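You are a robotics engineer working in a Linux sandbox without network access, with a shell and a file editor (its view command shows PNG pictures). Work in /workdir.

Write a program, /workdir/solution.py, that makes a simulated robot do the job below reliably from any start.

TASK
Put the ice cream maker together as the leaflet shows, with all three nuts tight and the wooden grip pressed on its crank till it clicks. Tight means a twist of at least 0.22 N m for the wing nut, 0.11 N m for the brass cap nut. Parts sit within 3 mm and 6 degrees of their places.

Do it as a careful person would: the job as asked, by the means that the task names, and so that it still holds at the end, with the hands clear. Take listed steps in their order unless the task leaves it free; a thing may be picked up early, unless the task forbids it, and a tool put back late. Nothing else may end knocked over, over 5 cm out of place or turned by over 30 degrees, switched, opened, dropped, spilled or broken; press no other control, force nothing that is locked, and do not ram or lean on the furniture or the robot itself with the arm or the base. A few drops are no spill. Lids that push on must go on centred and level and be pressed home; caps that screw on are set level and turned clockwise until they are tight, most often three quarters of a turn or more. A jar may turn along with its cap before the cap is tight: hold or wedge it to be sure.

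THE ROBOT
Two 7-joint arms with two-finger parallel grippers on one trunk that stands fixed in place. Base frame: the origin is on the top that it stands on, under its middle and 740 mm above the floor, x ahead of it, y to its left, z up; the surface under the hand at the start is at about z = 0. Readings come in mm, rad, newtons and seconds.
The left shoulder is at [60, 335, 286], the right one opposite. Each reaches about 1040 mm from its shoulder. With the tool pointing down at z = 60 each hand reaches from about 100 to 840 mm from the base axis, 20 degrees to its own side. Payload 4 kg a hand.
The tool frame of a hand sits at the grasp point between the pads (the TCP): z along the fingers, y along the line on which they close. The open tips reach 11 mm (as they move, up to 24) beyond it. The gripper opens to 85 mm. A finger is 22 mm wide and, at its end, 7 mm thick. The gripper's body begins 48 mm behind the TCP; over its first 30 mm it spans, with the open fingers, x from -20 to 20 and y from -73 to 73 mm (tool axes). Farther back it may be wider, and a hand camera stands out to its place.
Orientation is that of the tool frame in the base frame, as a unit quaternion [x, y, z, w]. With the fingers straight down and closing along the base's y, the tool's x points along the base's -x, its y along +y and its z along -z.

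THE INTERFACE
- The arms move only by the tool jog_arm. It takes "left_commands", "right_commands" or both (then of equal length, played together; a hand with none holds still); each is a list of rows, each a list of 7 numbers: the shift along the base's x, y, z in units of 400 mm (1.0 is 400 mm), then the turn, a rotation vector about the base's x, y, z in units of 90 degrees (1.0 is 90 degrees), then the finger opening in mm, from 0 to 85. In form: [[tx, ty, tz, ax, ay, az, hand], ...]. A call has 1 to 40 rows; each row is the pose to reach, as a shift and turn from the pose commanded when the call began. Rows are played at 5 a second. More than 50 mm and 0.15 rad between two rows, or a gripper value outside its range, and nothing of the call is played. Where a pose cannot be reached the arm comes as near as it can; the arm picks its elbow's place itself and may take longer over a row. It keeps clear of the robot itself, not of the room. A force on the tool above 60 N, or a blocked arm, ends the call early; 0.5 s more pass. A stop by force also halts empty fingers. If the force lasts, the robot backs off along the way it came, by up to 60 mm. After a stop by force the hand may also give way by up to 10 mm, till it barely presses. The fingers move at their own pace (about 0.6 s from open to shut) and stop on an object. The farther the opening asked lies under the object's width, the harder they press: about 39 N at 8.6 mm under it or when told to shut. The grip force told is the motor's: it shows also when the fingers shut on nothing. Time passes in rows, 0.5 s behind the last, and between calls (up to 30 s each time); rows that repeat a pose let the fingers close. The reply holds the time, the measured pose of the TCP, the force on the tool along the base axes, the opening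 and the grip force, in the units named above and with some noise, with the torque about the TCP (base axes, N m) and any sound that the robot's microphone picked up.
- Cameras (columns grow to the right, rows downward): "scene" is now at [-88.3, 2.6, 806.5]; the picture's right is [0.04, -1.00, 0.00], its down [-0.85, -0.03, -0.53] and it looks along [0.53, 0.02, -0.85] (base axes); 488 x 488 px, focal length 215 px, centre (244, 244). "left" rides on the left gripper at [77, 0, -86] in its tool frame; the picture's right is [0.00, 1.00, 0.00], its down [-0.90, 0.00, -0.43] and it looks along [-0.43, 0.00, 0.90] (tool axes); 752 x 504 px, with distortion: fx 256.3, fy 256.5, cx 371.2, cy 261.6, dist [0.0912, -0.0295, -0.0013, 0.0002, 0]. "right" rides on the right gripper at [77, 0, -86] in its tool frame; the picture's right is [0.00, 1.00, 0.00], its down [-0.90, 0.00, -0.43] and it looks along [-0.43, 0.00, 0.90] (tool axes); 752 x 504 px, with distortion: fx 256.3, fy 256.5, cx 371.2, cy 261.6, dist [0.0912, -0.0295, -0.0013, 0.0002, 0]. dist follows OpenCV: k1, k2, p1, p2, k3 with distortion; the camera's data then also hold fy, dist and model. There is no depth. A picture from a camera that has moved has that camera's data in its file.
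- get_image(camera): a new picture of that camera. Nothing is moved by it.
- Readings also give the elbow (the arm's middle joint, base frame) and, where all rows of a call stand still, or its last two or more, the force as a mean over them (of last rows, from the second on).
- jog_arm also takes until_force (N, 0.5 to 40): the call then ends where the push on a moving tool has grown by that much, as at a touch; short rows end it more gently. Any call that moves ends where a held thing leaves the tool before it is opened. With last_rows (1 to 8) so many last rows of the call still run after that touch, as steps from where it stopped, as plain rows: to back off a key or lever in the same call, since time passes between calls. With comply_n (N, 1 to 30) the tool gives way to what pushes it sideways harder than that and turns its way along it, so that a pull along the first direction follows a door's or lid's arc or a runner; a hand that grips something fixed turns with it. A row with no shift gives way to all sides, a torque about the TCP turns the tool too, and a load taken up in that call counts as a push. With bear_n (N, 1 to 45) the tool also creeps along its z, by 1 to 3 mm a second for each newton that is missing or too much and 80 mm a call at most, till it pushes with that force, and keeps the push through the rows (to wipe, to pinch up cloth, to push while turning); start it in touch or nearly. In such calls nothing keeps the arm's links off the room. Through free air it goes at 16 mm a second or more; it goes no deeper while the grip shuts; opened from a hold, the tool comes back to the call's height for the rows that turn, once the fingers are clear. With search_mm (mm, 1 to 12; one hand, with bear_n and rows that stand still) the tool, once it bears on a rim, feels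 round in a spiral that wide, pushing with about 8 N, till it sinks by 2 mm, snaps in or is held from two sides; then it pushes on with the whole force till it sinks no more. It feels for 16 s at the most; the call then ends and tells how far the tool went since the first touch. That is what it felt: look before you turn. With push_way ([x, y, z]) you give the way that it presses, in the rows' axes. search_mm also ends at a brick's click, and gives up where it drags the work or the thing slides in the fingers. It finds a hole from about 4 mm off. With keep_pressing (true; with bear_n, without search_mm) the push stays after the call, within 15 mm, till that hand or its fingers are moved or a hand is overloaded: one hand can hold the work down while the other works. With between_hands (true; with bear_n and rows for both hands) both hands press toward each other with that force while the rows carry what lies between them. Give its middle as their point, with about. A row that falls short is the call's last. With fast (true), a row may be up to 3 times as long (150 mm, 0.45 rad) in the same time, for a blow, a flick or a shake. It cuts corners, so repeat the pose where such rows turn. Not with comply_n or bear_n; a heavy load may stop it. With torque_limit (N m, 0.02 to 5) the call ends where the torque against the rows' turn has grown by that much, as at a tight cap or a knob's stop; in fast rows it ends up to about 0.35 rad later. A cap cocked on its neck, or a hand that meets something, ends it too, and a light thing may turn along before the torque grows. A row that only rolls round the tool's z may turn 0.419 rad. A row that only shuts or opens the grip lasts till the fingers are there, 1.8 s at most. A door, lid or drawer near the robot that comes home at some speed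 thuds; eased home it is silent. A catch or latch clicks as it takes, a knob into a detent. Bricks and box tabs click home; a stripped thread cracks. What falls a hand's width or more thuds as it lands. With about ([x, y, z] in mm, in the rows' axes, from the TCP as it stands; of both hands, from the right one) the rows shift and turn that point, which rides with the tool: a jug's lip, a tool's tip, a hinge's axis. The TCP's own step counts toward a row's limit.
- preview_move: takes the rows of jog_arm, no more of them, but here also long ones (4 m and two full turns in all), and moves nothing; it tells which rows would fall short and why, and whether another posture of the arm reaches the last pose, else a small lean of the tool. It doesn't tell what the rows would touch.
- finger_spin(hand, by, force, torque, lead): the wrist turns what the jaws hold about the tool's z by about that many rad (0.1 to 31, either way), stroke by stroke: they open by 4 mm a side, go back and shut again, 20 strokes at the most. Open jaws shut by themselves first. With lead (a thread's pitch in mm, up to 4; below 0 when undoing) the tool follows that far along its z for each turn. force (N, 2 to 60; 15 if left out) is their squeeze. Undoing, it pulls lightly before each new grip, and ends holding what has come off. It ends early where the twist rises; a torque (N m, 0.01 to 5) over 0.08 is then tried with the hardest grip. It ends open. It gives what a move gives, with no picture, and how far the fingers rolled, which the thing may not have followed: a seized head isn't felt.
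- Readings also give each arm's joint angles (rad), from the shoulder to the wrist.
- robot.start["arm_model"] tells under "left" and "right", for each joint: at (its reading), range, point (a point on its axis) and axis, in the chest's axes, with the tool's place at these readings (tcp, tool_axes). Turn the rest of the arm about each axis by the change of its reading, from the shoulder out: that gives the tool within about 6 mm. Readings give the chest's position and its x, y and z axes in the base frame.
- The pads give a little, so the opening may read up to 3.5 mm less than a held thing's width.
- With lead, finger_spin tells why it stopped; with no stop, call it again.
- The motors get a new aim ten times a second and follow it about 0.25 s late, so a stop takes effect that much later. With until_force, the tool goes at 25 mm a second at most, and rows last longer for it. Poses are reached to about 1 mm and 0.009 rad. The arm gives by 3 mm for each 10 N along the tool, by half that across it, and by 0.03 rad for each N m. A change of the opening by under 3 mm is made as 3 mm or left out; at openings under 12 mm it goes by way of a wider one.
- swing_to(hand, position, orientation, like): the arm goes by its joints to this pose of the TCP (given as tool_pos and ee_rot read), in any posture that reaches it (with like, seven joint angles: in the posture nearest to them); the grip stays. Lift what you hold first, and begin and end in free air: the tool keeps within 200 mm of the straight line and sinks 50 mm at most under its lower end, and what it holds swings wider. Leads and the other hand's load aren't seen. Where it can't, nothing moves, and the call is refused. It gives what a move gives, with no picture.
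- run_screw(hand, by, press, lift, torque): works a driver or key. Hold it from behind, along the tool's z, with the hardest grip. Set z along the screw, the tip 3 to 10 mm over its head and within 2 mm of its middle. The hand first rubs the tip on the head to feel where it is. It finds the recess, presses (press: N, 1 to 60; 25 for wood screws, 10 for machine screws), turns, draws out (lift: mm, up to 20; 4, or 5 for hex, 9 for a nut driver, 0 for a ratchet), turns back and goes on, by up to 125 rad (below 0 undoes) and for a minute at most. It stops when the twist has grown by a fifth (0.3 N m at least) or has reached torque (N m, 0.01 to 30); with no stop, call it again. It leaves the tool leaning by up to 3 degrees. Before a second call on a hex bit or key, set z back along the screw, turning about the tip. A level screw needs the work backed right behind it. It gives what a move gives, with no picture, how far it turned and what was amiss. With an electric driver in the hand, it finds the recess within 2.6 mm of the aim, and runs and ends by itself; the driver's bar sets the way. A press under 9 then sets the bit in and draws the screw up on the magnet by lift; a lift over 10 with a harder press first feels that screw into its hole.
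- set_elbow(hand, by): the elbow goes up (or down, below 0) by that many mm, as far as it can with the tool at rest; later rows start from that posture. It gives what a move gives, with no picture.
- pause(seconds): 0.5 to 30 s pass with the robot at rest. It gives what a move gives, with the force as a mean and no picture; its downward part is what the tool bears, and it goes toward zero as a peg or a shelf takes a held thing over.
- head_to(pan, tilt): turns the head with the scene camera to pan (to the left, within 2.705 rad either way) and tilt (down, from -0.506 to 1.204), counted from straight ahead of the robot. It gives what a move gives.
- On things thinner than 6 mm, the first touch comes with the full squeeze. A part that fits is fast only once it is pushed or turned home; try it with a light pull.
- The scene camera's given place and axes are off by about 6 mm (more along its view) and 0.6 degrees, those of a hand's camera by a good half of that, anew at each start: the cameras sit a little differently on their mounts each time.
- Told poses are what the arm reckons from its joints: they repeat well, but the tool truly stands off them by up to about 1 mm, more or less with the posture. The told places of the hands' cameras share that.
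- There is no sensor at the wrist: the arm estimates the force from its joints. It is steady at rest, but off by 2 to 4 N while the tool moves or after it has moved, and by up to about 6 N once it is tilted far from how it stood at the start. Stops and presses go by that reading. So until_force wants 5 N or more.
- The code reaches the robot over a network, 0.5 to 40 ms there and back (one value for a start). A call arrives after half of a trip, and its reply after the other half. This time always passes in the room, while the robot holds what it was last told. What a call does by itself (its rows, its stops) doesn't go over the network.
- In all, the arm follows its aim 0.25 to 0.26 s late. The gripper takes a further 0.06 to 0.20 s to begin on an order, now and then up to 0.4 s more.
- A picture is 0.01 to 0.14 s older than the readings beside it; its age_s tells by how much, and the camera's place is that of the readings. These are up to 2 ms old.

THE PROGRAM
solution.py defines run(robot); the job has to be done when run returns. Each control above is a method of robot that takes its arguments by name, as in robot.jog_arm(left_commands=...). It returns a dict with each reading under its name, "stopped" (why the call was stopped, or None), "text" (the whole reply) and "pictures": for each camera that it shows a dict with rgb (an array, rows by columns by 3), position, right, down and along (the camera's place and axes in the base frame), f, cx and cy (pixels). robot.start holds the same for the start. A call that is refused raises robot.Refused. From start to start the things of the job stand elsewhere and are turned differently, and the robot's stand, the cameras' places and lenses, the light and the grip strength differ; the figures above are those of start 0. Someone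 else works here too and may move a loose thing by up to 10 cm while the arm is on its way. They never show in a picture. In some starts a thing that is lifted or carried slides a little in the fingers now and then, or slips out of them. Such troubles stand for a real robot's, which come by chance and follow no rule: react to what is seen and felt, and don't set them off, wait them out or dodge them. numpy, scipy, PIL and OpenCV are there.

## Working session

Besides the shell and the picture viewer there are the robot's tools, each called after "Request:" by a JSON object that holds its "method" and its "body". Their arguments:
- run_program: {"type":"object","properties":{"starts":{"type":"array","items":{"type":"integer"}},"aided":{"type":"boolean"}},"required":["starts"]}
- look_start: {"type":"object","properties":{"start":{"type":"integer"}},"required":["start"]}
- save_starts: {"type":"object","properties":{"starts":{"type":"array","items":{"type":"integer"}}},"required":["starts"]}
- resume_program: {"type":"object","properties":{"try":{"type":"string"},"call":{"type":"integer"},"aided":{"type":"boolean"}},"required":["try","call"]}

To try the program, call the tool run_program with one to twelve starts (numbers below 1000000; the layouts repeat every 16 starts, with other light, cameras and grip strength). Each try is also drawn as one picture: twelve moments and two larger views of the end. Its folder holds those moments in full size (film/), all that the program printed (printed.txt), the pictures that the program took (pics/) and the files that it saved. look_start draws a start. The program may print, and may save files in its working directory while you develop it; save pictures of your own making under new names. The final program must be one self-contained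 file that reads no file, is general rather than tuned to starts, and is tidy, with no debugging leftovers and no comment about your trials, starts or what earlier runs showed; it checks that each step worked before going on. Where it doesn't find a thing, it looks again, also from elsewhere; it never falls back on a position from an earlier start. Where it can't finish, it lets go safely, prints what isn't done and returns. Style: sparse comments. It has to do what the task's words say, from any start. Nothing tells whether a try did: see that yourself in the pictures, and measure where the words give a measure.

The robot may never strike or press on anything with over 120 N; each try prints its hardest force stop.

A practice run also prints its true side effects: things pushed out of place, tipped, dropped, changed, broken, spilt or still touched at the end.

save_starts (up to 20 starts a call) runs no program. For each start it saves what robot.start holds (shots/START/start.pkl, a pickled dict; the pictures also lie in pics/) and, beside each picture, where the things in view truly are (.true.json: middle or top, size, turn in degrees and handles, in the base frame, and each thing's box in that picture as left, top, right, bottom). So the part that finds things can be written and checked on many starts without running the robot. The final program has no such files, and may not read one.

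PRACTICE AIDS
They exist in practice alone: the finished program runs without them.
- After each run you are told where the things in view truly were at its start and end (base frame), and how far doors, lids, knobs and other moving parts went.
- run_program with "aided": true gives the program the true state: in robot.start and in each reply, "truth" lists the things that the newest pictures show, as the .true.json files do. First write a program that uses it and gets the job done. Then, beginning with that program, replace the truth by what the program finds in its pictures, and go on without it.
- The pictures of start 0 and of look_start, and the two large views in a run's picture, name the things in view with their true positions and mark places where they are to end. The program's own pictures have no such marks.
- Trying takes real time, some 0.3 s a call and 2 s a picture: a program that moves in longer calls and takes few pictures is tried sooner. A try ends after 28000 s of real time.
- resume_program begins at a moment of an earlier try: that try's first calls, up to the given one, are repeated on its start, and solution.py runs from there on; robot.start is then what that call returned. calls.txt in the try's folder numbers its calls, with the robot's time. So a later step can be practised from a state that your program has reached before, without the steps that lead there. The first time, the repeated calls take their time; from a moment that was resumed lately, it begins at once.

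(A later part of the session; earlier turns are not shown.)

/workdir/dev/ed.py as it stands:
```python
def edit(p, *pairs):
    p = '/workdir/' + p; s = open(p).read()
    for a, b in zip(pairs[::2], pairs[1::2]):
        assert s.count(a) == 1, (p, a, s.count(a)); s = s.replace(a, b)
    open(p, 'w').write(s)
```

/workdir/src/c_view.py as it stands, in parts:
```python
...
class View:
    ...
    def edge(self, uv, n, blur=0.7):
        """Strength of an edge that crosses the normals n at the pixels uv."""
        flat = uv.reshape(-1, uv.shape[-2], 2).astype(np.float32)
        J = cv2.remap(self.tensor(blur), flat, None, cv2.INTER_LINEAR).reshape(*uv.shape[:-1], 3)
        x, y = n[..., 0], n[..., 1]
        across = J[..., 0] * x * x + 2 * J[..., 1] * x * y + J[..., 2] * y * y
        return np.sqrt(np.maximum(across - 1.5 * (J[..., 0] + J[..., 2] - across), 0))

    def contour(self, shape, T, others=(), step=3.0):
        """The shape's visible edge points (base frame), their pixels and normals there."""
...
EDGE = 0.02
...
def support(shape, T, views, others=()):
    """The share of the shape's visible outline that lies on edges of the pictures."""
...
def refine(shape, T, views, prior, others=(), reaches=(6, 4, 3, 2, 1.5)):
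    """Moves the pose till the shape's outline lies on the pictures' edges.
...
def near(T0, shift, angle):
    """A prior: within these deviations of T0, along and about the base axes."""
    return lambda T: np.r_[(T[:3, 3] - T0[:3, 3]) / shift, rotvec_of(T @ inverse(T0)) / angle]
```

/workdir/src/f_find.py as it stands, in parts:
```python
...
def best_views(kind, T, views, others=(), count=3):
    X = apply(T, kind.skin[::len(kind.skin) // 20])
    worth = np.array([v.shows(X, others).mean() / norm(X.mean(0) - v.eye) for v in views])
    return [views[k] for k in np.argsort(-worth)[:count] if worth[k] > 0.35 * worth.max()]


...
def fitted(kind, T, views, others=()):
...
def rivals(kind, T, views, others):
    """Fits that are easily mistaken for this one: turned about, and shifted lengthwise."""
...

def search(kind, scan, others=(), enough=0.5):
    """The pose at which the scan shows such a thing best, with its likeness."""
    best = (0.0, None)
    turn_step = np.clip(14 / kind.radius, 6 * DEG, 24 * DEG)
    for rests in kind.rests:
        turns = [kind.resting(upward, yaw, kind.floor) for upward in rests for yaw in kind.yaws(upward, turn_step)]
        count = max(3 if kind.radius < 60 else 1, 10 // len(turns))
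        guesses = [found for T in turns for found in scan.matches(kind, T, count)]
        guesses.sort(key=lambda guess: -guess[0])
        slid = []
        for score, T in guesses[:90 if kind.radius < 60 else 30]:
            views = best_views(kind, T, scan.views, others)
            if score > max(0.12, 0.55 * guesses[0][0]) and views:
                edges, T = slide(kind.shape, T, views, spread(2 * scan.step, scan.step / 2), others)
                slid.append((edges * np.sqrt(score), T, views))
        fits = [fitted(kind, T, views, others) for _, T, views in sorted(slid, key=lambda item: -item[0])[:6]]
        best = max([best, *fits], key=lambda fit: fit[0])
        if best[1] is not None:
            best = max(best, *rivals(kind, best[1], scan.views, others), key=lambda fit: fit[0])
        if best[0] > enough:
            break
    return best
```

```bash
cd /workdir && cat src/g_hand.py src/c_view.py
```

```text
# ---------------------------------------------------------------- moving a hand

STAND_OFF = 65.0


def back(T, distance):
    return shifted(T, -distance * T[:3, 2])


def up(T, height):
    return shifted(T, height * EZ)


def along_line(A, B, step, turn_step=0.14):
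    """Poses from just after A up to B."""
    shift, rotvec = B[:3, 3] - A[:3, 3], rotvec_of(B @ inverse(A))
    n = int(max(norm(shift) / step, norm(rotvec) / turn_step)) + 1
    return [moved_by(A, np.r_[shift, rotvec] * k / n) for k in range(1, n + 1)]


def carried(balls, tools):
    """The balls at each of these poses, as places and radii."""
    tools = np.reshape(tools, (-1, 4, 4))
    X = balls[:, :3] @ tools[:, :3, :3].transpose(0, 2, 1) + tools[:, None, :3, 3]
    return X, np.tile(balls[:, 3], (len(tools), 1))


class Hand:
    """One arm with its gripper and camera."""

    def __init__(self, cell, side):
        self.cell, self.side = cell, side
        start = cell.reply
        self.arm = Arm(start["arm_model"][side], start["chest position"])
        self.told_mount = inverse(self.tool) @ told_camera(start["pictures"][side])
        self.mount, self.tint = self.told_mount, USUAL_TINT
        self.opening = self.release_opening = 85.0
        self.held, self.hold, self.pinch, self.sure = None, None, None, True
        self.outward = 1 if side == "left" else -1
        self.home = self.arm.postures(tool_down([300, 470 * self.outward, 420], 0.5 * self.outward))[0][0]

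    def reading(self, name):
        return np.array(self.cell.reply[f"{self.side}_{name}"], float)

    @property
    def tool(self):
        return pose(self.reading("tool_pos"), Rotation.from_quat(self.reading("ee_rot")).as_matrix())

    @property
    def q(self):
        return self.reading("joint angles")

    @property
    def roll_room(self):
        """How far the wrist can still turn clockwise."""
        return self.arm.high[6] - self.q[6] * self.arm.sign[6]

    @property
    def width(self):
        return float(self.reading("width"))

    @property
    def part(self):
        return self.tool @ self.hold

    @property
    def other(self):
        return self.cell.hands[self.side == "left"]

    def view_of(self, picture):
        tool = told_camera(picture) @ inverse(self.told_mount)
        robot = [(STAND, np.eye(4)), self.other.as_obstacle(), (Shape(self.as_obstacle()[0].solids[:2]), np.eye(4))]
        return View(picture, tool @ self.mount, tool, self.width, robot, self.tint)

    def calibrate(self, views):
        """Finds the camera's true place and hue from views with open fingers, and corrects these."""
        self.mount = finger_mount(views)
        self.tint = table_tint(views)
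        return [View(v.picture, v.tool @ self.mount, v.tool, 85, v.robot, self.tint) for v in views]

    def view_from(self, T):
        """What the camera would cover with the tool at this pose."""
        return View(self.cell.robot.start["pictures"][self.side], T @ self.mount, T, self.width)

    def look(self):
        self.rows([(0 * EZ, 0 * EZ, self.opening)])
        return self.view_of(self.cell.robot.get_image(camera=self.side)["pictures"][self.side])

    # what is in the way

    def as_obstacle(self):
        tool, points = self.tool, self.arm.links(self.q[None])[0]
        rods = [rod(a, b, 47) for a, b in zip(np.r_[[self.arm.shoulder], points[1:3]], points[1:])]
        hand = [apply(tool, s) for s in gripper_shape(round(self.width)).solids + WRIST]
        return Shape(rods + hand), np.eye(4)

    def links_clear(self, q, obstacles):
        points = self.arm.links(np.reshape(q, (-1, 7)))
        X = points[:, :-1] + np.linspace(0, 1, 7)[:, None, None, None] * np.diff(points, axis=1)
        return is_clear(X, np.full(X.shape[:-1], 60.0), obstacles)

    def own_balls(self):
        balls = hand_balls(2 * round(min(self.width, 84) / 2))
        return balls if self.held is None else np.r_[balls, self.held.kind.balls_at(self.hold)]

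    def swing_clear(self, start, goal, obstacles, margin):
        levers = np.array([700, 700, 500, 500, 300, 300, 150])
        q = np.linspace(start, goal, int(norm((goal - start) * levers) / 30) + 2)
        X, radius = carried(self.own_balls(), self.arm.forward(q)[0])
        return self.links_clear(q, obstacles) and is_clear(X, radius + margin, obstacles)

    def line_clear(self, A, B, obstacles, margin=0.0):
        """The margin is taken up over the first stretch of the way."""
        way = along_line(A, B, 10)
        X, radius = carried(self.own_balls(), way)
        return is_clear(X, radius + np.minimum(np.arange(len(way)) * 2.5, margin)[:, None], obstacles)

    def exits(self, q, obstacles, margin, line_margin):
        """Postures in free air to which a straight move leads from q, the nearest first."""
        tool = self.arm.tool_at(q)
        for height in (0, 50, 110, 180, 270):
            for aside in (0 * EZ, *ring(0.4 * height, 0, 8), *ring(height, 0, 8)) if height else (0 * EZ,):
                end = self.arm.towards(q, shifted(tool, height * EZ + aside), 60.0) if height else q
                if self.swing_clear(end, end, obstacles, margin):
                    if self.line_clear(tool, self.arm.tool_at(end), obstacles, line_margin):
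                        yield end
                        break

    def route(self, start, goal):
        """Postures to swing through, from one straight out of the start to one straight before the goal."""
        obstacles = [*self.cell.obstacles(), self.other.as_obstacle()]
        for margin, line_margin in ((40, 10), (20, 0), (20, -5)):
            ends = [self.exits(q, obstacles, margin, line_margin) for q in (start, goal)]
            first, last = [], []
            for _ in range(5):
                for found, more in zip((first, last), ends):
                    found.extend(itertools.islice(more, 1))
                if first and last and self.swing_clear(first[-1], last[-1], obstacles, margin):
                    return first[-1], last[-1]
            for via in self.detours(first[-1], last[-1]) if first and last else ():
                if self.swing_clear(via, via, obstacles, margin):
                    halves = [next((q for q in found if self.swing_clear(q, via, obstacles, margin)), None)
                              for found in (first, last)]
                    if all(q is not None for q in halves):
                        return halves[0], via, halves[1]
        raise Trouble(f"no free way for the {self.side} arm")

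    def detours(self, start, goal):
        """Postures to pass through: the parked one, then ones ever farther from the direct way."""
        chance = np.random.default_rng(0)
        q = start + (goal - start) * chance.random((400, 7)) + chance.normal(0, 0.4, (400, 7))
        q = q[(self.arm.room(q).min(1) > 0.1) & (q[:, 3] > 0.3) & (self.arm.links(q)[:, 1:, 2].min(1) > 300)]
        return [self.home, *q[np.argsort(norm(q - start) + norm(q - goal))[:80]]]

    def posture_for(self, T, obstacles, onward=()):
        """A posture at the pose from which each run of poses in onward can be followed.

        Gives the postures at the pose and at the ends of the runs, or None.
        """
        options, cost = self.arm.postures(T)
        cost = cost + 0.1 * norm((options - self.q)[:, :6])
        for q in options[np.argsort(cost)[:5]]:
            found = [q]
            for run in onward:
                found.append(q)
                for U in run:
                    found[-1] = None if found[-1] is None else self.arm.follow(found[-1], U)
                if found[-1] is None:
                    break
            else:
                if self.links_clear(found, obstacles):
                    return found
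        return None

    # calls to the robot

    def note(self, reply):
        self.cell.reply = reply
        self.cell.sounds += str(reply.get("heard", ""))
        return reply["stopped"]

    def rows(self, steps, **options):
        """Plays steps of (shift, rotation vector, opening), counted from where the tool is."""
        rows = [[*map(float, np.r_[shift / 400, rotvec / (np.pi / 2), opening])] for shift, rotvec, opening in steps]
        self.opening = rows[-1][6]
        return self.note(self.cell.robot.jog_arm(**{f"{self.side}_commands": rows}, **options))

    def line(self, T, step=40.0, rest=1, **options):
        """Goes straight to the pose; gives the reason if the robot stopped early."""
        A = self.tool
        step = max(step, gap(A, T)[0] / 36)
        steps = [(U[:3, 3] - A[:3, 3], rotvec_of(U @ inverse(A)), self.opening) for U in along_line(A, T, step)]
        return self.rows(steps + steps[-1:] * rest, **options)

    def move(self, T, step=40.0, within=3.0):
        """Goes straight to the pose and makes sure that it got there."""
        for _ in range(3):
            stopped = self.line(T, step)
            far, angle = gap(self.tool, T)
            if stopped or far + 100 * angle < within:
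                break
        if stopped or far + 100 * angle > 5 + 2 * within:
            raise Trouble(f"the {self.side} hand did not get there ({stopped or 'out of reach'})")

    def ease(self, T, step=5.0):
        """Goes straight to a pose close to other things, and stops at a touch."""
        if self.line(T, step, until_force=10):
            raise Trouble(f"the {self.side} hand met something")

    def jaws(self, opening):
        if self.held is not None and opening > 0:
            raise Trouble(f"the {self.side} hand still holds the {self.held.kind.name}")
        if opening != self.opening:
            self.rows([(0 * EZ, 0 * EZ, np.clip(opening, 0, 85))] * 3)

    def withdraw(self, opening):
        self.jaws(opening)
        self.line(back(self.tool, STAND_OFF), step=15)

    def roll(self, angle):
        """Turns clockwise about the tool's own axis."""
        count = int(abs(angle) / 0.35) + 1
        shares = np.r_[1:count + 1, count] / count
        self.rows([(0 * EZ, share * angle * self.tool[:3, 2], self.opening) for share in shares])

    def press(self, force):
        return self.rows([(0 * EZ, 0 * EZ, self.opening)] * 8, bear_n=force, push_way=[0, 0, -1])

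    def spin(self, **options):
        """Screws clockwise; gives how far the fingers rolled and whether the twist stopped them."""
        stopped = self.note(self.cell.robot.finger_spin(hand=self.side, **options))
        self.opening = self.width
        if stopped and "twist" not in stopped:
            raise Trouble(f"the {self.side} hand could not turn on ({stopped})")
        return abs(self.cell.reply["fingers rolled"]), bool(stopped)

    def swing(self, q, splits=4):
        """Goes by the joints, in legs short enough to keep close to a straight line."""
        tools = self.arm.forward(np.linspace(self.q, q, 9))[0]
        places = tools[:, :3, 3]
        straight = (norm(places - np.linspace(places[0], places[-1], 9)).max() < 130
                    and places[:, 2].min() > places[[0, -1], 2].min() - 25)
        if straight:
            try:
                stopped = self.note(self.cell.robot.swing_to(
                    hand=self.side, position=places[-1].tolist(), like=q.tolist(),
                    orientation=Rotation.from_matrix(tools[-1, :3, :3]).as_quat().tolist()))
            except self.cell.robot.Refused:
                stopped = "nothing moved"
            if not stopped:
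                return
            if "nothing moved" not in stopped:
                raise Trouble(f"the {self.side} arm did not get there ({stopped})")
        if splits == 0:
            return self.move(tools[-1], within=12)
        self.swing((self.q + q) / 2, splits - 1)
        self.swing(q, splits - 1)

    def travel(self, q):
        """Goes to the posture: straight out into free air, by the joints, and straight in."""
        obstacles, goal = [*self.cell.obstacles(), self.other.as_obstacle()], self.arm.tool_at(q)
        if norm(q - self.q) < 0.6 and self.line_clear(self.tool, goal, obstacles, 10):
            return self.move(goal, within=6)
        path = self.route(self.q, q)
        if norm(path[0] - self.q) > 0.01:
            self.move(self.arm.tool_at(path[0]), within=12)
        for posture in path[1:]:
            self.swing(posture)
        if norm(path[-1] - q) > 0.01:
            self.move(goal, within=6)

    def reach(self, T):
        """Travels to the pose if a posture reaches it."""
        obstacles = [*self.cell.obstacles(), self.other.as_obstacle()]
        found = self.posture_for(T, obstacles)
        if found is None or not is_clear(*carried(self.own_balls(), T), obstacles):
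            return False
        self.travel(found[0])
        return True

    def park(self):
        if np.abs(self.q - self.home).max() > 0.2:
            self.travel(self.home)


def is_clear(X, radius, obstacles, margin=0.0):
    """Whether the balls keep off the table and off the obstacles, each a shape with its pose."""
    X, radius = X.reshape(-1, 3), radius.ravel()
    if len(X) == 0 or np.any(X[:, 2] < radius):
        return len(X) == 0
    low, high = X.min(0) - radius.max() - margin, X.max(0) + radius.max() + margin
    for shape, T in obstacles:
        corners = apply(T, shape.points)
        if np.all((corners.min(0) < high) & (corners.max(0) > low)):
            if shape.meets(apply(inverse(T), X), radius + margin):
                return False
    return True

# ---------------------------------------------------------------- pictures

NOMINAL_MOUNT = pose([77, 0, -86.5], axes([-0.4297, 0, 0.903], EY))

# Straight stretches of one open finger's outline, in the tool frame: from, to, points on it.
FINGER_EDGES = (
    (6.40, -42.61, 10.72, -6.90, -42.60, 10.62, 5),
    (-10.53, -42.60, 6.67, -10.65, -42.58, -24.95, 8),
    (10.04, -48.03, 8.91, 9.88, -43.36, 9.13, 3),
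    (7.25, -55.97, -22.40, 7.14, -55.96, -7.69, 6),
    (7.20, -66.58, -33.27, 7.15, -61.75, -31.46, 4),
    (12.15, -72.15, -55.05, 12.25, -73.70, -42.18, 8),
    (17.10, -30.41, -48.15, 17.26, -21.86, -58.16, 8),
    (10.35, -14.35, -48.63, 10.40, -8.62, -48.66, 5),
    (10.37, -6.88, -48.90, 10.31, -1.30, -50.37, 4),
    (12.20, -69.40, -34.84, 12.13, -67.47, -34.63, 2),
    (12.25, -73.67, -38.92, 12.11, -71.40, -35.52, 3),
    (16.04, -52.84, -35.87, 11.84, -53.77, -28.92, 3),
    (7.99, -22.11, -53.34, 8.91, -17.70, -51.00, 4),
)
USUAL_TINT = np.array([-0.07, -0.16])
HUE_AND_LIGHT = np.c_[1.6 * (np.eye(3) - 1 / 3), np.full(3, 1 / 3)].astype(np.float32)


# Ranges of View.tones, counted from those of the table.
COLOURS = {
    "table": ((-0.02, 0.02), (-0.02, 0.02), (-0.6, 0.4)),
    "pail": ((-0.25, -0.11), (-0.12, 0.04), (-2.0, 0.1)),
    "red": ((0.55, 1.5), (-0.1, 0.2), (-1.8, 0.0)),
    "steel": ((0.03, 0.11), (0.12, 0.25), (-1.2, 0.8)),
    "bright": ((0.03, 0.09), (0.12, 0.25), (-0.2, 0.8)),
    "dark": ((0.0, 0.12), (0.11, 0.25), (-2.0, -0.5)),
    "brass": ((0.1, 0.5), (-2.0, -0.33), (-1.0, 0.8)),
    "beech": ((0.16, 0.34), (-0.3, -0.16), (-0.4, 0.6)),
    "board": ((0.19, 0.3), (-0.18, 0.0), (-0.6, 0.4)),
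    "paper": ((0.06, 0.12), (0.03, 0.09), (-0.1, 0.7)),
}


def sample(image, uv):
    return map_coordinates(image, [uv[..., 1], uv[..., 0]], order=1, mode="nearest")


def told_camera(picture):
    return pose(picture["position"], axes(picture["along"], picture["right"]))


class View:
    """A picture with its camera's pose; for a hand camera also the tool's pose and opening."""

    def __init__(self, picture, camera, tool=None, width=85.0, robot=(), tint=USUAL_TINT):
        self.picture, self.camera, self.tool, self.width = picture, camera, tool, width
        self.robot, self.tint = robot, tint
        self.eye = camera[:3, 3]
        self.rgb = picture["rgb"]
        self.size = np.array(self.rgb.shape[1::-1])
        self.f = np.array([picture["f"], picture.get("fy", picture["f"])])
        self.centre = np.array([picture["cx"], picture["cy"]]) - 0.5
        self.dist = np.array(picture.get("dist", np.zeros(5)), float)
        self.gripper = None if tool is None else gripper_shape(round(width))
        self.cache = {}

    def project(self, X, camera=None):
        camera = self.camera if camera is None else camera
        c = (X - camera[:3, 3]) @ camera[:3, :3]
        depth = np.maximum(c[..., 2], 1e-3)
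        x, y = np.clip(c[..., 0] / depth, -1.8, 1.8), np.clip(c[..., 1] / depth, -1.4, 1.4)
        k1, k2, p1, p2 = self.dist[:4]
        r = x * x + y * y
        g = 1 + k1 * r + k2 * np.minimum(r, 3.2) ** 2
        return self.centre + self.f * np.stack([x * g + 2 * p1 * x * y + p2 * (r + 2 * x * x),
                                                y * g + p1 * (r + 2 * y * y) + 2 * p2 * x * y], -1)

    def rays(self, uv):
        d = (np.asarray(uv, float).reshape(-1, 1, 2) - self.centre) / self.f
        d = cv2.undistortPointsIter(d, np.eye(3), self.dist, None, None, (3, 30, 1e-7))[:, 0]
        return unit(np.c_[d, np.ones(len(d))] @ self.camera[:3, :3].T)

    def on_plane(self, uv, z):
        d = self.rays(uv)
        return self.eye + d * ((z - self.eye[2]) / np.minimum(d[:, 2], -1e-3))[:, None]

    def inside(self, uv, border=4):
        return np.all((uv > border) & (uv < self.size - 1 - border), -1)

    def cover(self, things):
        """For each pixel, about how far away the nearest of these things is."""
        depth = np.full(self.rgb.shape[:2], np.inf, np.float32)
        patches = []
        for shape, T in things:
            for skin in shape.skins:
                X = apply(T, skin)
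                X = X[(X - self.eye) @ self.camera[:3, 2] > 0.3 * norm(X - self.eye)]
                if len(X) > 3:
                    patches.append((norm(X - self.eye).min(), cv2.convexHull(self.project(X).astype(np.int32))))
        for distance, hull in sorted(patches, key=lambda patch: -patch[0]):
            cv2.fillConvexPoly(depth, hull, float(distance))
        return cv2.erode(depth, np.ones((5, 5)))

    def robot_cover(self):
        return self.cover(self.robot)

    def before(self, X, depth):
        """Which points are in the picture and nearer than depth, and their pixels."""
        uv = self.project(X)
        free = self.inside(uv) & ((X - self.eye) @ self.camera[:3, 2] > 15)
        u, v = np.round(uv[free]).astype(int).T
        free[free] = norm(X[free] - self.eye) < depth[v, u]
        return free, uv

    def shows(self, X, others=()):
        """Which points are in the picture and not hidden by the robot or by other things."""
        free = self.before(X, self.robot_cover)[0]
        blockers = list(others) if self.tool is None else [(self.gripper, self.tool), *others]
        for shape, T in blockers:
            into = inverse(T)
            free[free] = ~shape.hides(apply(into, X[free]), apply(into, self.eye), -0.4)
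        return free

    def tones(self):
        """Logarithms of red over green, blue over green, and green."""
        c = np.log(cv2.GaussianBlur(self.rgb.astype(np.float32), (0, 0), 0.8) + 4)
        return np.dstack([c[..., 0] - c[..., 1], c[..., 2] - c[..., 1], c[..., 1]])

    def colour(self, name):
        """How well each pixel fits one of COLOURS."""
        if name not in self.cache:
            some = self.tones[::4, ::4]
            table = some[(norm(some[..., :2] - self.tint) < 0.03) & (some[..., 2] > 4.2), 2]
            light = np.median(table) if len(table) > 500 else 5.1
            tones = self.tones - np.float32([*self.tint, light])
            low, high = np.float32(COLOURS[name]).T
            beyond = np.maximum(np.maximum(low - tones, tones - high), 0) / np.float32([0.035, 0.035, 0.2])
            self.cache[name] = np.exp(-0.5 * np.sum(beyond ** 2, 2))
        return self.cache[name]

    def tensor(self, blur):
        """Products of the colour gradients, with changes of hue counted more than of light."""
        if blur not in self.cache:
            c = cv2.GaussianBlur(self.rgb.astype(np.float32), (0, 0), blur)
            scale = np.hypot(blur, 1) / 8 / (cv2.GaussianBlur(c, (0, 0), 6) + 25)
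            gx, gy = (cv2.Sobel(c, -1, i, 1 - i) * scale @ HUE_AND_LIGHT for i in (1, 0))
            self.cache[blur] = np.dstack([(a * b).sum(2) for a, b in ((gx, gx), (gx, gy), (gy, gy))])
        return self.cache[blur]

    def edge(self, uv, n, blur=0.7):
        """Strength of an edge that crosses the normals n at the pixels uv."""
        flat = uv.reshape(-1, uv.shape[-2], 2).astype(np.float32)
        J = cv2.remap(self.tensor(blur), flat, None, cv2.INTER_LINEAR).reshape(*uv.shape[:-1], 3)
        x, y = n[..., 0], n[..., 1]
        across = J[..., 0] * x * x + 2 * J[..., 1] * x * y + J[..., 2] * y * y
        return np.sqrt(np.maximum(across - 1.5 * (J[..., 0] + J[..., 2] - across), 0))

    def contour(self, shape, T, others=(), step=3.0):
        """The shape's visible edge points (base frame), their pixels and normals there."""
        eye = apply(inverse(T), self.eye)
        X, along = shape.outline(eye, step * norm(eye - shape.points.mean(0)) / self.f[0])
        X, along = apply(T, X), along @ T[:3, :3].T
        free = self.shows(X, others)
        X, along = X[free], along[free]
        uv = self.project(X)
        return X, uv, unit(self.project(X + 0.1 * along) - uv)[:, ::-1] * [1, -1]


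def table_tint(views):
    """The table's hue as one camera shows it: the one that has the boards' hue beside it."""
    X = grid(np.arange(100.0, 700, 6), np.arange(-350.0, 350, 6), [0])
    hues = np.concatenate([v.tones[tuple(v.project(X[v.shows(X)]).astype(int).T[::-1])][:, :2] for v in views])
    bins = np.arange(-0.7025, 0.7, 0.005)
    votes = np.histogram2d(*hues.T, [bins, bins])[0]
    boards = np.roll(cv2.GaussianBlur(votes, (0, 0), 7), (-44, 10), (0, 1))
    tints = grid(bins[1:], bins[1:]) - 0.0025
    votes = cv2.GaussianBlur(votes, (0, 0), 3) * np.sqrt(boards + 0.01)
    return tints[(votes.ravel() * np.exp(-(norm(tints - USUAL_TINT) / 0.3) ** 2)).argmax()]


def finger_mount(views):
    """Where a hand camera sits in the tool frame, from the outline of its open fingers."""
    ends = np.array(FINGER_EDGES)
    X = np.concatenate([np.linspace(e[:3], e[3:6], int(e[6])) for e in ends])
    along = np.repeat(unit(ends[:, 3:6] - ends[:, :3]), ends[:, 6].astype(int), 0)
    X, along = np.r_[X, X * [1, -1, 1]], np.r_[along, along * [-1, 1, -1]]
    grey = np.mean([cv2.cvtColor(v.rgb, cv2.COLOR_RGB2GRAY) for v in views], 0, dtype=np.float32)

    def mount(x):
        return NOMINAL_MOUNT @ pose(x[:3], turn(x[3:6]))

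    def pixels(x, points=X):
        return views[0].project(points, mount(x))

    x = np.zeros(7)
    n = unit(pixels(x, X + 0.1 * along) - pixels(x))[:, ::-1] * [1, -1]
    shifts = grid(*[np.arange(-10.0, 10.1)] * 3)
    uv = views[0].project(X - (shifts @ NOMINAL_MOUNT[:3, :3].T)[:, None], NOMINAL_MOUNT)
    soft = cv2.GaussianBlur(np.sqrt(grey), (0, 0), 1.5)
    contrast = np.clip(sample(soft, uv + 2.5 * n) - sample(soft, uv - 2.5 * n), -1, 2)
    x[:3] = shifts[contrast.sum(1).argmax()]
    grey = cv2.GaussianBlur(grey, (0, 0), 0.8)
    for reach in (6, 3, 2):
        uv, s = pixels(x), np.arange(-reach - 1, reach + 1.01, 0.25)
        line = uv[:, None] + s[:, None] * n[:, None]
        profile = sum(sample(grey, line + k * (n[:, ::-1] * [1, -1])[:, None]) for k in (-1, 0, 1)) / 3
        rise = profile[:, 8:] - profile[:, :-8]
        top = rise.max(1, keepdims=True)
        weight = np.exp((rise - top) / (0.08 * np.abs(top) + 1e-6))
        found = uv + n * (weight @ s[4:-4] / weight.sum(1))[:, None]
        good = (top[:, 0] > np.maximum(12, rise[:, [0, -1]].max(1))) & views[0].inside(uv)

        def misses(y):
            across = (np.sum((pixels(y) - found) * n, 1) + y[6])[good]
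            return np.r_[across / 0.3, y[:3] / 4, y[3:6] / 0.006, y[6] / 0.5]

        x = least_squares(misses, x, loss="cauchy", x_scale=[1, 1, 1, 0.01, 0.01, 0.01, 1]).x
    return mount(x)


# ---------------------------------------------------------------- fitting shapes to pictures

EDGE = 0.02


def moved_by(T, x):
    return pose(T[:3, 3] + x[:3], turn(x[3:6]) @ T[:3, :3])


def support(shape, T, views, others=()):
    """The share of the shape's visible outline that lies on edges of the pictures."""
    hits = []
    for view in views:
        X, uv, n = view.contour(shape, T, others)
        if len(X):
            line = uv[:, None] + np.array([-3.0, -0.7, 0, 0.7, 3])[:, None] * n[:, None]
            e = view.edge(line, n[:, None])
            peak = e[:, 1:4].max(1)
            hits.append(np.clip((peak - e[:, [0, 4]].min(1)) / EDGE, 0, 1))
    hits = np.concatenate(hits) if hits else []
    return float(np.sum(hits) / (len(hits) + 8))


def refine(shape, T, views, prior, others=(), reaches=(6, 4, 3, 2, 1.5)):
    """Moves the pose till the shape's outline lies on the pictures' edges.

    prior(T) gives residuals, in standard deviations, for what else is known of the pose.
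    """
    for reach in reaches:
        seen = []
        s = np.arange(-reach - 0.5, reach + 0.51, 0.5)
        for view in views:
            X, uv, n = view.contour(shape, T, others)
            if len(X) < 4:
                continue
            line = uv[:, None] + s[:, None] * n[:, None]
            side = (n[:, ::-1] * [1, -1])[:, None]
            e = sum(view.edge(line + k * side, n[:, None]) for k in (-1.2, 0, 1.2)) / 3
            before, mid, after = e[:, :-2], e[:, 1:-1], e[:, 2:]
            peaks = (mid >= before) & (mid > after) & (mid > 0.35 * EDGE)
            value = peaks * mid / (mid + 2 * EDGE) * np.exp(-(s[1:-1] / reach) ** 2)
            k = (np.arange(len(X)), value.argmax(1))
            bend = np.minimum(before[k] - 2 * mid[k] + after[k], -1e-9)
            offset = s[1:-1][k[1]] + 0.25 * np.clip((before[k] - after[k]) / bend, -1, 1)
            weight = peaks[k] * np.minimum(mid[k] / (1.5 * EDGE), 1)
            seen.append((view, apply(inverse(T), X), uv + offset[:, None] * n, n, weight))
        if not seen:
            break
        weight = np.concatenate([item[4] for item in seen])

        def misses(x):
            U = moved_by(T, x)
            return np.concatenate([np.sum((v.project(apply(U, X)) - uv) * n, 1)
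                                   for v, X, uv, n, _ in seen] + [prior(U)])

        for _ in range(3):
            r = misses(np.zeros(6))
            steps = np.diag([0.05] * 3 + [5e-4] * 3)
            J = np.stack([(misses(d) - r) / d.max() for d in steps], 1)
            w = np.ones(len(r))
            w[:len(weight)] = 0.5 * weight / (1 + (r[:len(weight)] / (0.3 * reach)) ** 2)
            H = J.T @ (J * w[:, None]) + np.diag([0.02] * 3 + [20.0] * 3)
            T = moved_by(T, -np.linalg.solve(H, J.T @ (w * r)))
    return T


def slide(shape, T, views, shifts, others=(), blur=1.5):
    """The best of these shifts of the pose, and how well the outline meets edges there."""
    total, count = np.zeros(len(shifts)), 8
    for view in views:
        X, uv, n = view.contour(shape, T, others, step=4.0)
        if len(X):
            e = view.edge(view.project(X + shifts[:, None]), n, blur)
            total += (e / (e + 1.5 * EDGE)).sum(1)
            count += len(X)
    k = total.argmax()
    return total[k] / count, shifted(T, shifts[k])


def spread(radius, step, heights=(0.0,)):
    line = np.arange(-round(radius / step), round(radius / step) + 1) * step
    shifts = grid(line, line, heights)
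    return shifts[norm(shifts[:, :2]) <= radius + 0.1]


def near(T0, shift, angle):
    """A prior: within these deviations of T0, along and about the base axes."""
    return lambda T: np.r_[(T[:3, 3] - T0[:3, 3]) / shift, rotvec_of(T @ inverse(T0)) / angle]
```

```bash
cd /workdir && cat dev/job.py dev/mk.py dev/sum.sh dev/offline.py dev/crop.py
```

```text
def _located(r, c, t, v, *a):
    if t.T is not None: snap(v, [(t.kind.shape, t.T)], 'loc_' + t.kind.name); return fmt(t.T) + ' sup %.2f like %.2f' % (support(t.kind.shape, t.T, [v], c.occluders(t)), likeness(t.kind, t.T, [v], c.occluders(t)))
watch(Fitter, 'locate', _located)
watch(Fitter, 'find_pail', lambda r, c, v: (snap(v, [(PAIL, c.pail.T)], 'pail'), fmt(c.pail.T))[1])
watch(globals(), 'pin_top', lambda r, v, p, radius, w: (snap(v, [(Shape([lathe((radius + 1.5, -0.1), (radius + 1.5, 0))]), pose(r))], 'pin'), '%s from %s eye %s' % (r, r - p, v.eye - r))[1])
watch(Fitter, 'feed', lambda r, c, h, *a: 'held at ' + fmt(h.part))
watch(Fitter, 'bracing', lambda r, c: '%s %s' % (r[0].side, r[1] / DEG))
def truths(*names):
    if 'truth' in PX.start:
        log('   TRUTH', [(t['name'].split()[-1], *t['centre'], t.get('yaw'), t.get('tilt')) for t in PX.get_image(camera='scene')['truth'] if t['centre'][2] > 60 and 'leaflet' not in t['name'] and 'toaster' not in t['name']])
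def yaws(tag):
    if 'truth' in PX.start:
        seen = {t['name'].split()[-2]+t['name'].split()[-1] if ' ' in t['name'] else t['name']: (t['yaw'], t['tilt']) for cam in ('scene', 'left', 'right') for t in PX.get_image(camera=cam)['truth'] if t['name'] in ('dasher', 'crank arm', 'brass cap nut', 'cross frame')}
        log('   YAWS', tag, seen)
watch(Fitter, "screw", lambda r, c, h, n, **k: yaws('screwed') if n is c.cap else '')
watch(Fitter, 'locate_crank', lambda r, c, v: yaws('before'))
def run(robot):
    c = make(Job, robot); first = 0 if TAG0 is None else 1 + int(TAG0[1:]) if TAG0[0] == 's' and TAG0[1:].isdigit() else 1
    if TAG0 in ('survey', 'examined') and c.pail.T[1, 1] < 0: c.pail.T = c.pail.T @ upright(0, np.pi)
    steps = c.steps(); manage = c.manage
    def managed(name, step):
        k = [s[0] for s in steps].index(name); log('=====', k, name)
        def logged():
            try: step()
            except Trouble as e: log('!!!!! TROUBLE', e); raise
        r = manage(name, logged); truths(); k == 8 and yaws('after'); save_state(c, 's%d' % k)
        return r
    c.manage = managed; c.steps = lambda: steps[first:globals().get('LAST', 9) + 1]
    try: c.assemble()
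    except Exception: log(traceback.format_exc()[-900:]); print(traceback.format_exc()[-300:])
    import resource; log('END cpu %.0f mem %.0f' % (time.process_time(), resource.getrusage(resource.RUSAGE_SELF).ru_maxrss / 1024))
"""mk.py [-r run tag] files... : builds a dev solution.py (src + harness + files)"""
import sys, glob, base64, pickle, py_compile
a = sys.argv[1:]; head = 'STATE, CALL0 = None, 0\n'
if a and a[0] == '-r':
    b = open(f'/workdir/runs/{a[1]}/state_{a[2]}.pkl', 'rb').read(); n = pickle.loads(b)['call']
    head = f'STATE, CALL0 = {base64.b64encode(b)!r}, {n}\nTAG0 = {a[2]!r}\n'; print('resume', a[1], 'call', n); a = a[3:]
else: head += 'TAG0 = None\n'
s = ''.join(open(f).read() for f in sorted(glob.glob('/workdir/src/*.py'))) + '\n' + head + ''.join(open(f).read() for f in ['/workdir/dev/harness.py', *a])
open('/workdir/solution.py', 'w').write(s); py_compile.compile('/workdir/solution.py', doraise=True)
#!/bin/sh
# sum.sh run : one line per start
for r in /workdir/runs/$1_*; do echo "$(basename $r): $(grep -E '=====|END' $r/log.txt | awk '{printf "%s:%s ", ($3=="END"?"END":$4), $1} $3=="END" {print $2, $5}')"; grep -E '!!!!!|Error' $r/log.txt | cut -c1-130; done
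exec(open('/workdir/dev/lib.py').read())
TRUE = {'pail': 'ice cream pail', 'can': 'cream can', 'dasher': 'dasher', 'lid': 'can lid', 'frame': 'cross frame', 'crank': 'crank arm', 'cap nut': 'brass cap nut', 'grip': 'crank grip', 'wing nut': 'wing nut', 'board': 'ice cream parts board', 'leaflet': 'ice cream maker leaflet'}
class Fake:
    class Refused(Exception): pass
def rundir(i): return glob.glob(f'/workdir/runs/01[45]_start{16 + i % 16}')[0]
def offline(i, cls=None, tag='examined', run=None):
    state = pickle.load(open((run or rundir(i)) + f'/state_{tag}.pkl', 'rb'))
    r = Fake(); r.start = {**pickle.load(open(f'/workdir/shots/{16 + i % 16}/start.pkl', 'rb')), **state['start']}
    job = (cls or Cell)(r); job.table, job.calibrated = state['table'], True
    for t, x in zip(job.things, state['things']): t.T, t.built_in = x
    for h, x in zip(job.hands, state['hands']):
        h.told_mount, h.mount, h.tint = x[:3]; T = h.arm.forward(h.home[None])[0][0]
        job.reply.update({h.side + '_tool_pos': T[:3, 3], h.side + '_ee_rot': Rotation.from_matrix(T[:3, :3]).as_quat(), h.side + '_joint angles': h.home})
    return job
def run_views(c, run, upto=None):
    """views of the survey, from the run's pictures"""
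    out = []; scene = None
    for f in sorted(glob.glob(run + '/pics/*.png')):
        side = f[:-4].split('_')[-1]
        if f.split('/')[-1].startswith('000'): continue
        p = json.load(open(f[:-3] + 'json')); p['rgb'] = cv2.imread(f)[..., ::-1].copy()
        if side == 'scene':
            scene = View(p, told_camera(p), robot=[(STAND, np.eye(4))] + [h.as_obstacle() for h in c.hands]); scene.tint = table_tint([scene]); break
        out.append(c.hands[side == 'right'].view_of(p))
    return out, scene
def vload(run, name):
    z = pickle.load(open(glob.glob(f'/workdir/runs/{run}/{name}*.pkl')[0], 'rb'))
    return View(z[0], z[1], z[2], z[5], [(STAND, np.eye(4))], z[3]), z[4]
exec(open('/workdir/dev/offline.py').read())
def crop(v, T, shape, half=None, size=330, over=()):
    c = v.project(apply(T, shape.middle)); half = half or v.f[0]*norm(shape.points-shape.middle).max()/norm(apply(T, shape.middle)-v.eye)*1.35
    s = size/2/half; M = np.array([[s,0,size/2-s*c[0]],[0,s,size/2-s*c[1]]]); im = cv2.warpAffine(v.rgb[...,::-1], M, (size,size), flags=cv2.INTER_CUBIC)
    for k,(sh,U) in enumerate(over):
        for u in v.contour(sh,U,step=max(0.7,8/s))[1] @ M[:,:2].T + M[:,2]: cv2.circle(im, tuple((u*16).astype(int).tolist()), 16, [(255,255,0),(255,0,255)][k%2], -1, cv2.LINE_AA, 4)
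    return im
def sheet(ims, cols=4, f='/tmp/m.png'):
    ims = ims + [ims[0]*0]*(-len(ims)%cols); cv2.imwrite(f, np.vstack([np.hstack(ims[i:i+cols]) for i in range(0,len(ims),cols)]))
CAPS = [('044_start20','v842'),('044_start20','v846'),('044_start20','v859'),('044_start20','v869'),('044_start25','v561'),('044_start25','v566'),('044_start25','v582'),('044_start25','v602'),('044_start31','v634'),('044_start31','v639'),('044_start31','v651'),('044_start31','v707')]
```

```bash
cd /workdir && cat > /tmp/e1.py <<'EOF'
exec(open('dev/ed.py').read())
edit('src/c_view.py', '''def slide(shape, T, views, shifts, others=(), blur=1.5):''', '''def snugness(shape, T, views, others=()):
    """How well the outline keeps to the very ridges of the edges; stricter than support."""
    values = [0.0]
    for view in views:
        U = refine(shape, T, [view], near(T, np.array([2, 2, 0.2]), 0.02), others, (2, 1.5))
        X, uv, n = view.contour(shape, U, others, 2)
        if len(X):
            e = view.edge(uv[:, None] + np.arange(-3, 3.1)[:, None] * n[:, None], n[:, None])
            values += list((e[:, 3] / (e.max(1) + 0.5 * EDGE)) ** 3)
    return float(np.mean(values))


def slide(shape, T, views, shifts, others=(), blur=1.5):''')
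edit('src/f_find.py', '''        fits = [fitted(kind, T, views, others) for _, T, views in sorted(slid, key=lambda item: -item[0])[:6]]
        best = max([best, *fits], key=lambda fit: fit[0])
        if best[1] is not None:
            best = max(best, *rivals(kind, best[1], scan.views, others), key=lambda fit: fit[0])
''', '''        slid.sort(key=lambda item: -item[0])
        if kind.radius < 18 and slid:
            return stubby_fit(kind, [T for _, T, _ in slid[:len(turns) + 3]], scan.views, others)
        best = max([best, *[fitted(kind, T, views, others) for _, T, views in slid[:6]]], key=lambda fit: fit[0])
        if best[1] is not None:
            best = max(best, *rivals(kind, best[1], scan.views, others), key=lambda fit: fit[0])
''', '''def search(kind, scan''', '''def stubby_fit(kind, starts, views, others):
    """The best fit of a thing whose outline is much the same however it lies."""
    ranked = []
    for T in starts:
        some = best_views(kind, T, views, others)
        score, T = fitted(kind, T, some, others)
        ranked.append((score * snugness(kind.shape, T, some, others), score, T))
    return max(ranked, key=lambda item: item[0])[1:]


def search(kind, scan''')
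EOF
python3 /tmp/e1.py; cat dev/tsurvey.py dev/both.sh dev/lib.py | head -80; cat dev/harness.py
```

```text
exec(open('/workdir/dev/offline.py').read())
for i in map(int, sys.argv[1:]):
    c = offline(i, Job, 'survey'); true = pickle.load(open('/workdir/dev/settled%d.pkl' % (i > 23), 'rb'))[i]
    views, scene = run_views(c, rundir(i))
    for t in c.things: t.T = None
    c.overview = lambda k: (views, scene); c.table = None; t0 = time.time(); out = []
    try: c.survey([])
    except Trouble as e: out.append(str(e))
    for t in c.things:
        if t.T is None: out.append(t.kind.name + ':NONE'); continue
        d, U = min(((norm(apply(U, t.kind.shape.middle) - t.middle), U) for u, U in zip(c.things, true) if u.kind is t.kind), key=lambda x: x[0])
        s = likeness(t.kind, t.T, best_views(t.kind, t.T, views, c.occluders(t)), c.occluders(t))
        out.append('%s %.2f' % (t.kind.name[:4], s) + (' !!%.0f/%.0f' % (d, between(U[:3, 2], t.T[:3, 2]) / DEG) if d > 6 or between(U[:3, 2], t.T[:3, 2]) > 0.25 else ''))
    print(i, '%.0fs' % (time.time() - t0), ' '.join(out), flush=True)
cd /workdir; export OMP_NUM_THREADS=1 OPENBLAS_NUM_THREADS=1; (python3 $1 16 17 18 19 20 21 22 23 > /tmp/a.txt 2>&1 & python3 $1 24 25 26 27 28 29 30 31 > /tmp/b.txt 2>&1; wait); cat /tmp/a.txt /tmp/b.txt
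import glob, pickle, json, sys, os, time
for _f in sorted(glob.glob('/workdir/src/*.py')):
    exec(compile(open(_f).read(), _f, 'exec'))
sys.path.insert(0, '/workdir/dev')
from mont import mont
np.set_printoptions(precision=2, suppress=True, linewidth=200)

def draw(view, items, crop=None, s=3, others=(), half=None, raw=False):
    if crop is None and half:
        c = view.project(apply(items[0][1], (items[0][0].points.max(0)+items[0][0].points.min(0))/2)); crop = [int(c[0]-half), int(c[1]-half), int(c[0]+half), int(c[1]+half)]
    if crop is None: crop = [0, 0, *view.size]
    M = np.array([[s, 0, -s*crop[0]+(s-1)/2], [0, s, -s*crop[1]+(s-1)/2]], float)
    im = cv2.warpAffine(view.rgb[..., ::-1], M, (int(s*(crop[2]-crop[0])), int(s*(crop[3]-crop[1]))), flags=cv2.INTER_CUBIC)
    if raw: return im
    for k, (shape, T) in enumerate(items):
        X, uv, n = view.contour(shape, T, others, step=max(1.0, 5/s))
        for u in uv @ M[:, :2].T + M[:, 2]:
            cv2.circle(im, tuple((u*16).astype(int).tolist()), 14, [(255,255,0),(255,0,255),(0,255,255),(0,0,255)][k%4], -1, cv2.LINE_AA, 4)
    return im

_m = {}
def loadv(run, name, hand=None):
    z = pickle.load(open(f'/workdir/runs/{run}/{name}.pkl', 'rb')); p = z['pic']; r = z['read']
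    cam = told_camera(p)
    h = hand or min(HANDS, key=lambda h: norm(cam[:3, 3] - r[h + '_tool_pos']))
    if (run, h) not in _m:
        vs = []
        for f in sorted(glob.glob(f'/workdir/runs/{run}/pics/*_{h}.png'))[:5]:
            q = json.load(open(f[:-3] + 'json')); q['rgb'] = cv2.imread(f)[..., ::-1].copy(); vs.append(View(q, np.eye(4)))
        _m[run, h] = finger_mount(vs)
    tool = cam @ inverse(pose([76.8, 0, -86.5 if h == 'left' else -86.95], axes([-0.4305, 0, 0.9025], EY)))
    return View(p, tool @ _m[run, h], tool, r[h + '_width'])
def free(T0): return near(T0, 30, 1)
def flat(T): return np.r_[T[:2, 2] / 0.002]
def each_solid(shape, T, views, its=(4, 3, 2, 1.5, 1.5)):
    """Fit shift and scale per solid to check dimensions."""
    for i, so in enumerate(shape.solids):
        c = (so.max(0) + so.min(0)) / 2; x = np.r_[0, 0, 0, 0, 0, 0.]; half = (so.max(0) - so.min(0)) / 2
        rest = [(Shape([s for j, s in enumerate(shape.solids) if j != i]), T)] if len(shape.solids) > 1 else []
        for reach in its:
            sh = Shape([c + x[:3] + (so - c) * (1 + x[3:] / half)]); seen = []
            for v in views:
                X, uv, n = v.contour(sh, T, rest, step=1.5)
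                if len(X) < 3: continue
                s = np.arange(-reach, reach + .01, .125); e = v.edge(uv[:, None] + s[:, None] * n[:, None], n[:, None]); k = e.argmax(1)
                ok = (k > 0) & (k < len(s) - 1) & (e.max(1) > 0.015)
                seen.append((v, ((apply(inverse(T), X) - c - x[:3]) / (1 + x[3:] / half))[ok], (uv + s[k][:, None] * n)[ok], n[ok]))
            x = least_squares(lambda x: np.concatenate([np.sum((v.project(apply(T, c + x[:3] + X * (1 + x[3:] / half))) - uv) * n, 1) for v, X, uv, n in seen] + [x * .1]), x, loss='cauchy', f_scale=.5).x
            x[3:] = np.maximum(x[3:], -0.8 * half)
        print(i, 'lo', c + x[:3] - half - x[3:], 'hi', c + x[:3] + half + x[3:], ' was', c - half, c + half)

def circle(T, views, r, z, at=(0, 0), others=(), its=(5, 3, 2, 1.5), tag='', fixz=False):
    x = np.array([at[0], at[1], z, r], float); a = np.arange(90) * 4 * DEG; u = np.c_[np.cos(a), np.sin(a), 0 * a]
    for reach in its:
        seen = []
        for v in views:
            X = apply(T, x[:3] + x[3] * u); uv = v.project(X); n = unit(np.roll(uv, 1, 0) - np.roll(uv, -1, 0))[:, ::-1] * [1, -1]
            s = np.arange(-reach, reach + .01, .125); e = v.edge(uv[:, None] + s[:, None] * n[:, None], n[:, None]); k = e.argmax(1)
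            ok = (k > 0) & (k < len(s) - 1) & (e.max(1) > 0.012) & v.shows(X, others)
            seen.append((v, u[ok], (uv + s[k][:, None] * n)[ok], n[ok]))
        o = least_squares(lambda x: np.concatenate([np.sum((v.project(apply(T, x[:3] + x[3] * u)) - uv) * n, 1) for v, u, uv, n in seen] + [[(x[2] - z) * (100 if fixz else .1)]]), x, loss='cauchy', f_scale=.5); x = o.x
    print(tag, 'circle xy', x[:2], 'z %.1f r %.2f' % (x[2], x[3]), 'n', len(o.fun), 'med %.2f' % np.median(np.abs(o.fun)))

def survey(i):
    """views (hand views..., scene last), truth dict of layout"""


# ================= dev harness
import base64, pickle, time, traceback
np.set_printoptions(precision=1, suppress=True, linewidth=220)
LOG = open('log.txt', 'w')
class Proxy:
    def __init__(s, robot): s.r, s.start, s.Refused, s.n, s.t = robot, robot.start, robot.Refused, CALL0, 0
    def __getattr__(s, name):
        def call(**kw):
            try: o = getattr(s.r, name)(**kw)
            except s.Refused as e: log('REFUSED', name, e); raise
            if name == 'swing_to' and (o['stopped'] or np.abs(np.array(kw['like']) - o[kw['hand'] + '_joint angles']).max() > 0.3): log('SWING', o[kw['hand'] + '_joint angles'], np.round(kw['like'], 2).tolist(), np.round(kw['position']))
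            s.n += 1; s.t = o.get('time', s.t)
            extra = {k: v for k, v in o.items() if not any(x in k for x in ('tool_pos', 'ee_rot', 'wrist_force', '_moment', '_width', 'grasp_force', 'joint', 'elbow', 'chest', 'head', 'truth', 'pictures', 'text', 'time', 'stopped', 'mean force', 'taken', 'stops so far'))}
            if name not in ('get_image', 'preview_move') and (extra or o['stopped'] or len(kw) > 1 and name == 'jog_arm'):
                h = kw.get('hand') or ('left' if 'left_commands' in kw else 'right')
                log('    ', name, h[0], {k: v for k, v in kw.items() if 'commands' not in k and k not in ('position', 'orientation', 'like', 'hand')}, o[h + '_tool_pos'], 'F', o[h + '_wrist_force'], 'Mz', o[h + '_moment'][2], 'w', o[h + '_width'], np.array(o[h + '_joint angles']) if name == 'finger_spin' else '', (o['stopped'] or '').replace('stopped in ', '').replace('the commanded pose now lies on the row', '')[:110], extra or '')
            return o
        return call
def log(*a):
    print('%3d %4.0fs' % (PX.n, PX.t), *a, file=LOG, flush=True)
def fmt(x):
    if isinstance(x, Thing): return x.kind.name
    if isinstance(x, Kind): return x.name
    if isinstance(x, Hand): return x.side
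    if isinstance(x, np.ndarray) and x.shape == (4, 4): return '%s z%s yaw %.1f' % (x[:3, 3], np.array2string(x[:3, 2], precision=3), heading(x[:3, 0]) / DEG)
    if isinstance(x, (float, np.floating)): return '%.2f' % x
    if isinstance(x, (list, tuple)): return '(' + ', '.join(fmt(y) for y in x) + ')' if len(x) < 3 and not any(isinstance(y, View) for y in x) else '[%d]' % len(x)
    if isinstance(x, (bool, np.bool_, int, str)) or x is None: return str(x)
    return '.'
def watch(owner, name, after=None):
    f = owner[name] if isinstance(owner, dict) else getattr(owner, name)
    def g(*a, **k):
        t = time.process_time()
        try: r = f(*a, **k)
        except Trouble as e: log(name, 'TROUBLE', e); raise
        t = time.process_time() - t
        log(name, *[fmt(x) for x in a if isinstance(x, (Thing, Kind))], '->', fmt(r), after(r, *a) or '' if after else '', '(%.1fs)' % t if t > 1.5 else '')
        return r
    if isinstance(owner, dict): owner[name] = g
    else: setattr(owner, name, g)
def snap(view, items, name):
    c = view.project(apply(items[0][1], items[0][0].middle)); half = int(np.clip(view.f[0] * norm(items[0][0].points - items[0][0].middle).max() / norm(apply(items[0][1], items[0][0].middle) - view.eye) * 1.3 + 25, 60, 300)); s = 260 / half
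    M = np.array([[s, 0, 260 - s * c[0]], [0, s, 260 - s * c[1]]]); im = cv2.warpAffine(view.rgb[..., ::-1], M, (520, 520), flags=cv2.INTER_CUBIC)
    for k, (shape, T) in enumerate(items):
        for u in view.contour(shape, T, step=max(1, 7 / s))[1] @ M[:, :2].T + M[:, 2]:
            cv2.circle(im, tuple((u * 16).astype(int).tolist()), 16, [(255, 255, 0), (255, 0, 255), (0, 255, 255)][k % 3], -1, cv2.LINE_AA, 4)
    cv2.imwrite('v%03d_%s.jpg' % (PX.n, name.replace(' ', '')), im)
    pickle.dump((view.picture, view.camera, view.tool, view.tint, [T for _, T in items], getattr(view, 'width', 85)), open('v%03d_%s.pkl' % (PX.n, name.replace(' ', '')), 'wb'))
TRUE = {'pail': 'ice cream pail', 'can': 'cream can', 'dasher': 'dasher', 'lid': 'can lid', 'frame': 'cross frame', 'crank': 'crank arm', 'cap nut': 'brass cap nut', 'grip': 'crank grip', 'wing nut': 'wing nut'}
def truth(name, cam='scene'):
    if 'truth' in PX.start:
        log('   TRUTH', name, [(t['centre'], t['yaw'], t['tilt'], t['foot_top_z']) for t in PX.get_image(camera=cam)['truth'] if t['name'] == TRUE[name]])
def save_state(job, tag):
    state = dict(things=[(t.T, t.built_in) for t in job.things], table=job.table, hands=[(h.told_mount, h.mount, h.tint, h.opening, None if h.held is None else job.things.index(h.held), h.hold, getattr(h, 'pinch', None) and tuple(h.pinch)) for h in job.hands], start={k: START[k] for k in ('arm_model', 'chest position', 'pictures')}, call=PX.n)
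    state['start']['pictures'] = {k: {a: b for a, b in v.items() if a != 'rgb'} for k, v in state['start']['pictures'].items()}
    pickle.dump(state, open('state_%s.pkl' % tag, 'wb')); log('STATE', tag, 'call', PX.n)
def make(cls, robot):
    global PX, START
    PX = Proxy(robot); START = PX.start
    if STATE is None: return cls(PX)
    state = pickle.loads(base64.b64decode(STATE)); START = PX.start = {**PX.start, **state['start']}
    for k in HANDS: START['pictures'][k]['rgb'] = np.zeros((504, 752, 3), np.uint8)
    job = cls(PX); job.table, job.calibrated = state['table'], True
    for t, x in zip(job.things, state['things']): t.T, t.built_in = x
    for h, x in zip(job.hands, state['hands']):
        h.told_mount, h.mount, h.tint, h.opening, k, h.hold, p = x; h.held = None if k is None else job.things[k]; h.release_opening = p[2] + 20 if p else 85; h.pinch = p and Pinch(*p)
    return job

def _studied(r, c, t, views):
    if t.T is not None: snap(views[-1], [(t.kind.shape, t.T)], t.kind.name); return fmt(t.T) + ' like ' + ' '.join('%.2f' % likeness(t.kind, t.T, [v], c.occluders(t)) for v in views[-3:])
watch(Cell, 'study', _studied)
watch(Cell, 'survey')
watch(Hand, 'route', None) if 0 else None
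def _held(r, c, h):
    snap(r, [(h.held.kind.shape, r.tool @ h.hold)], 'hold_' + h.held.kind.name)
    return '%s pinch at %s axis %s w %.1f sup %.2f' % (h.held.kind.name, apply(h.hold, h.pinch.point), np.array2string(h.hold[:3, 2], precision=3), h.width, support(h.held.kind.shape, r.tool @ h.hold, [r]))
watch(Carrier, 'check_hold', _held)
def _planned(p, c, t, *a, **k):
    A = t.T @ p.grasp
    return '%s cost %.1f lean %.0f/%.0f pinch %s w%.0f at %s %s' % (p.hand.side, p.cost, between(A[:3, 2], -EZ) / DEG, np.arcsin(A[2, 1]) / DEG, p.pinch.point, p.pinch.width, apply(inverse(p.grasp), p.pinch.point), 'final' if p.goals is None else fmt(p.goals[0]))
watch(Planner, 'plan', _planned)
watch(Carrier, 'pick')
def lean_of(G): return between(G[:3, 2], -EZ) / DEG
def around(T): return np.array([T @ upright(0, a) for a in np.arange(24) * 15 * DEG])
def pic(h, name, items=None):
    v = h.look()
    if items: snap(v, items, name)
    else: cv2.imwrite('v%03d_%s.jpg' % (PX.n, name), v.rgb[..., ::-1])
    return v
```

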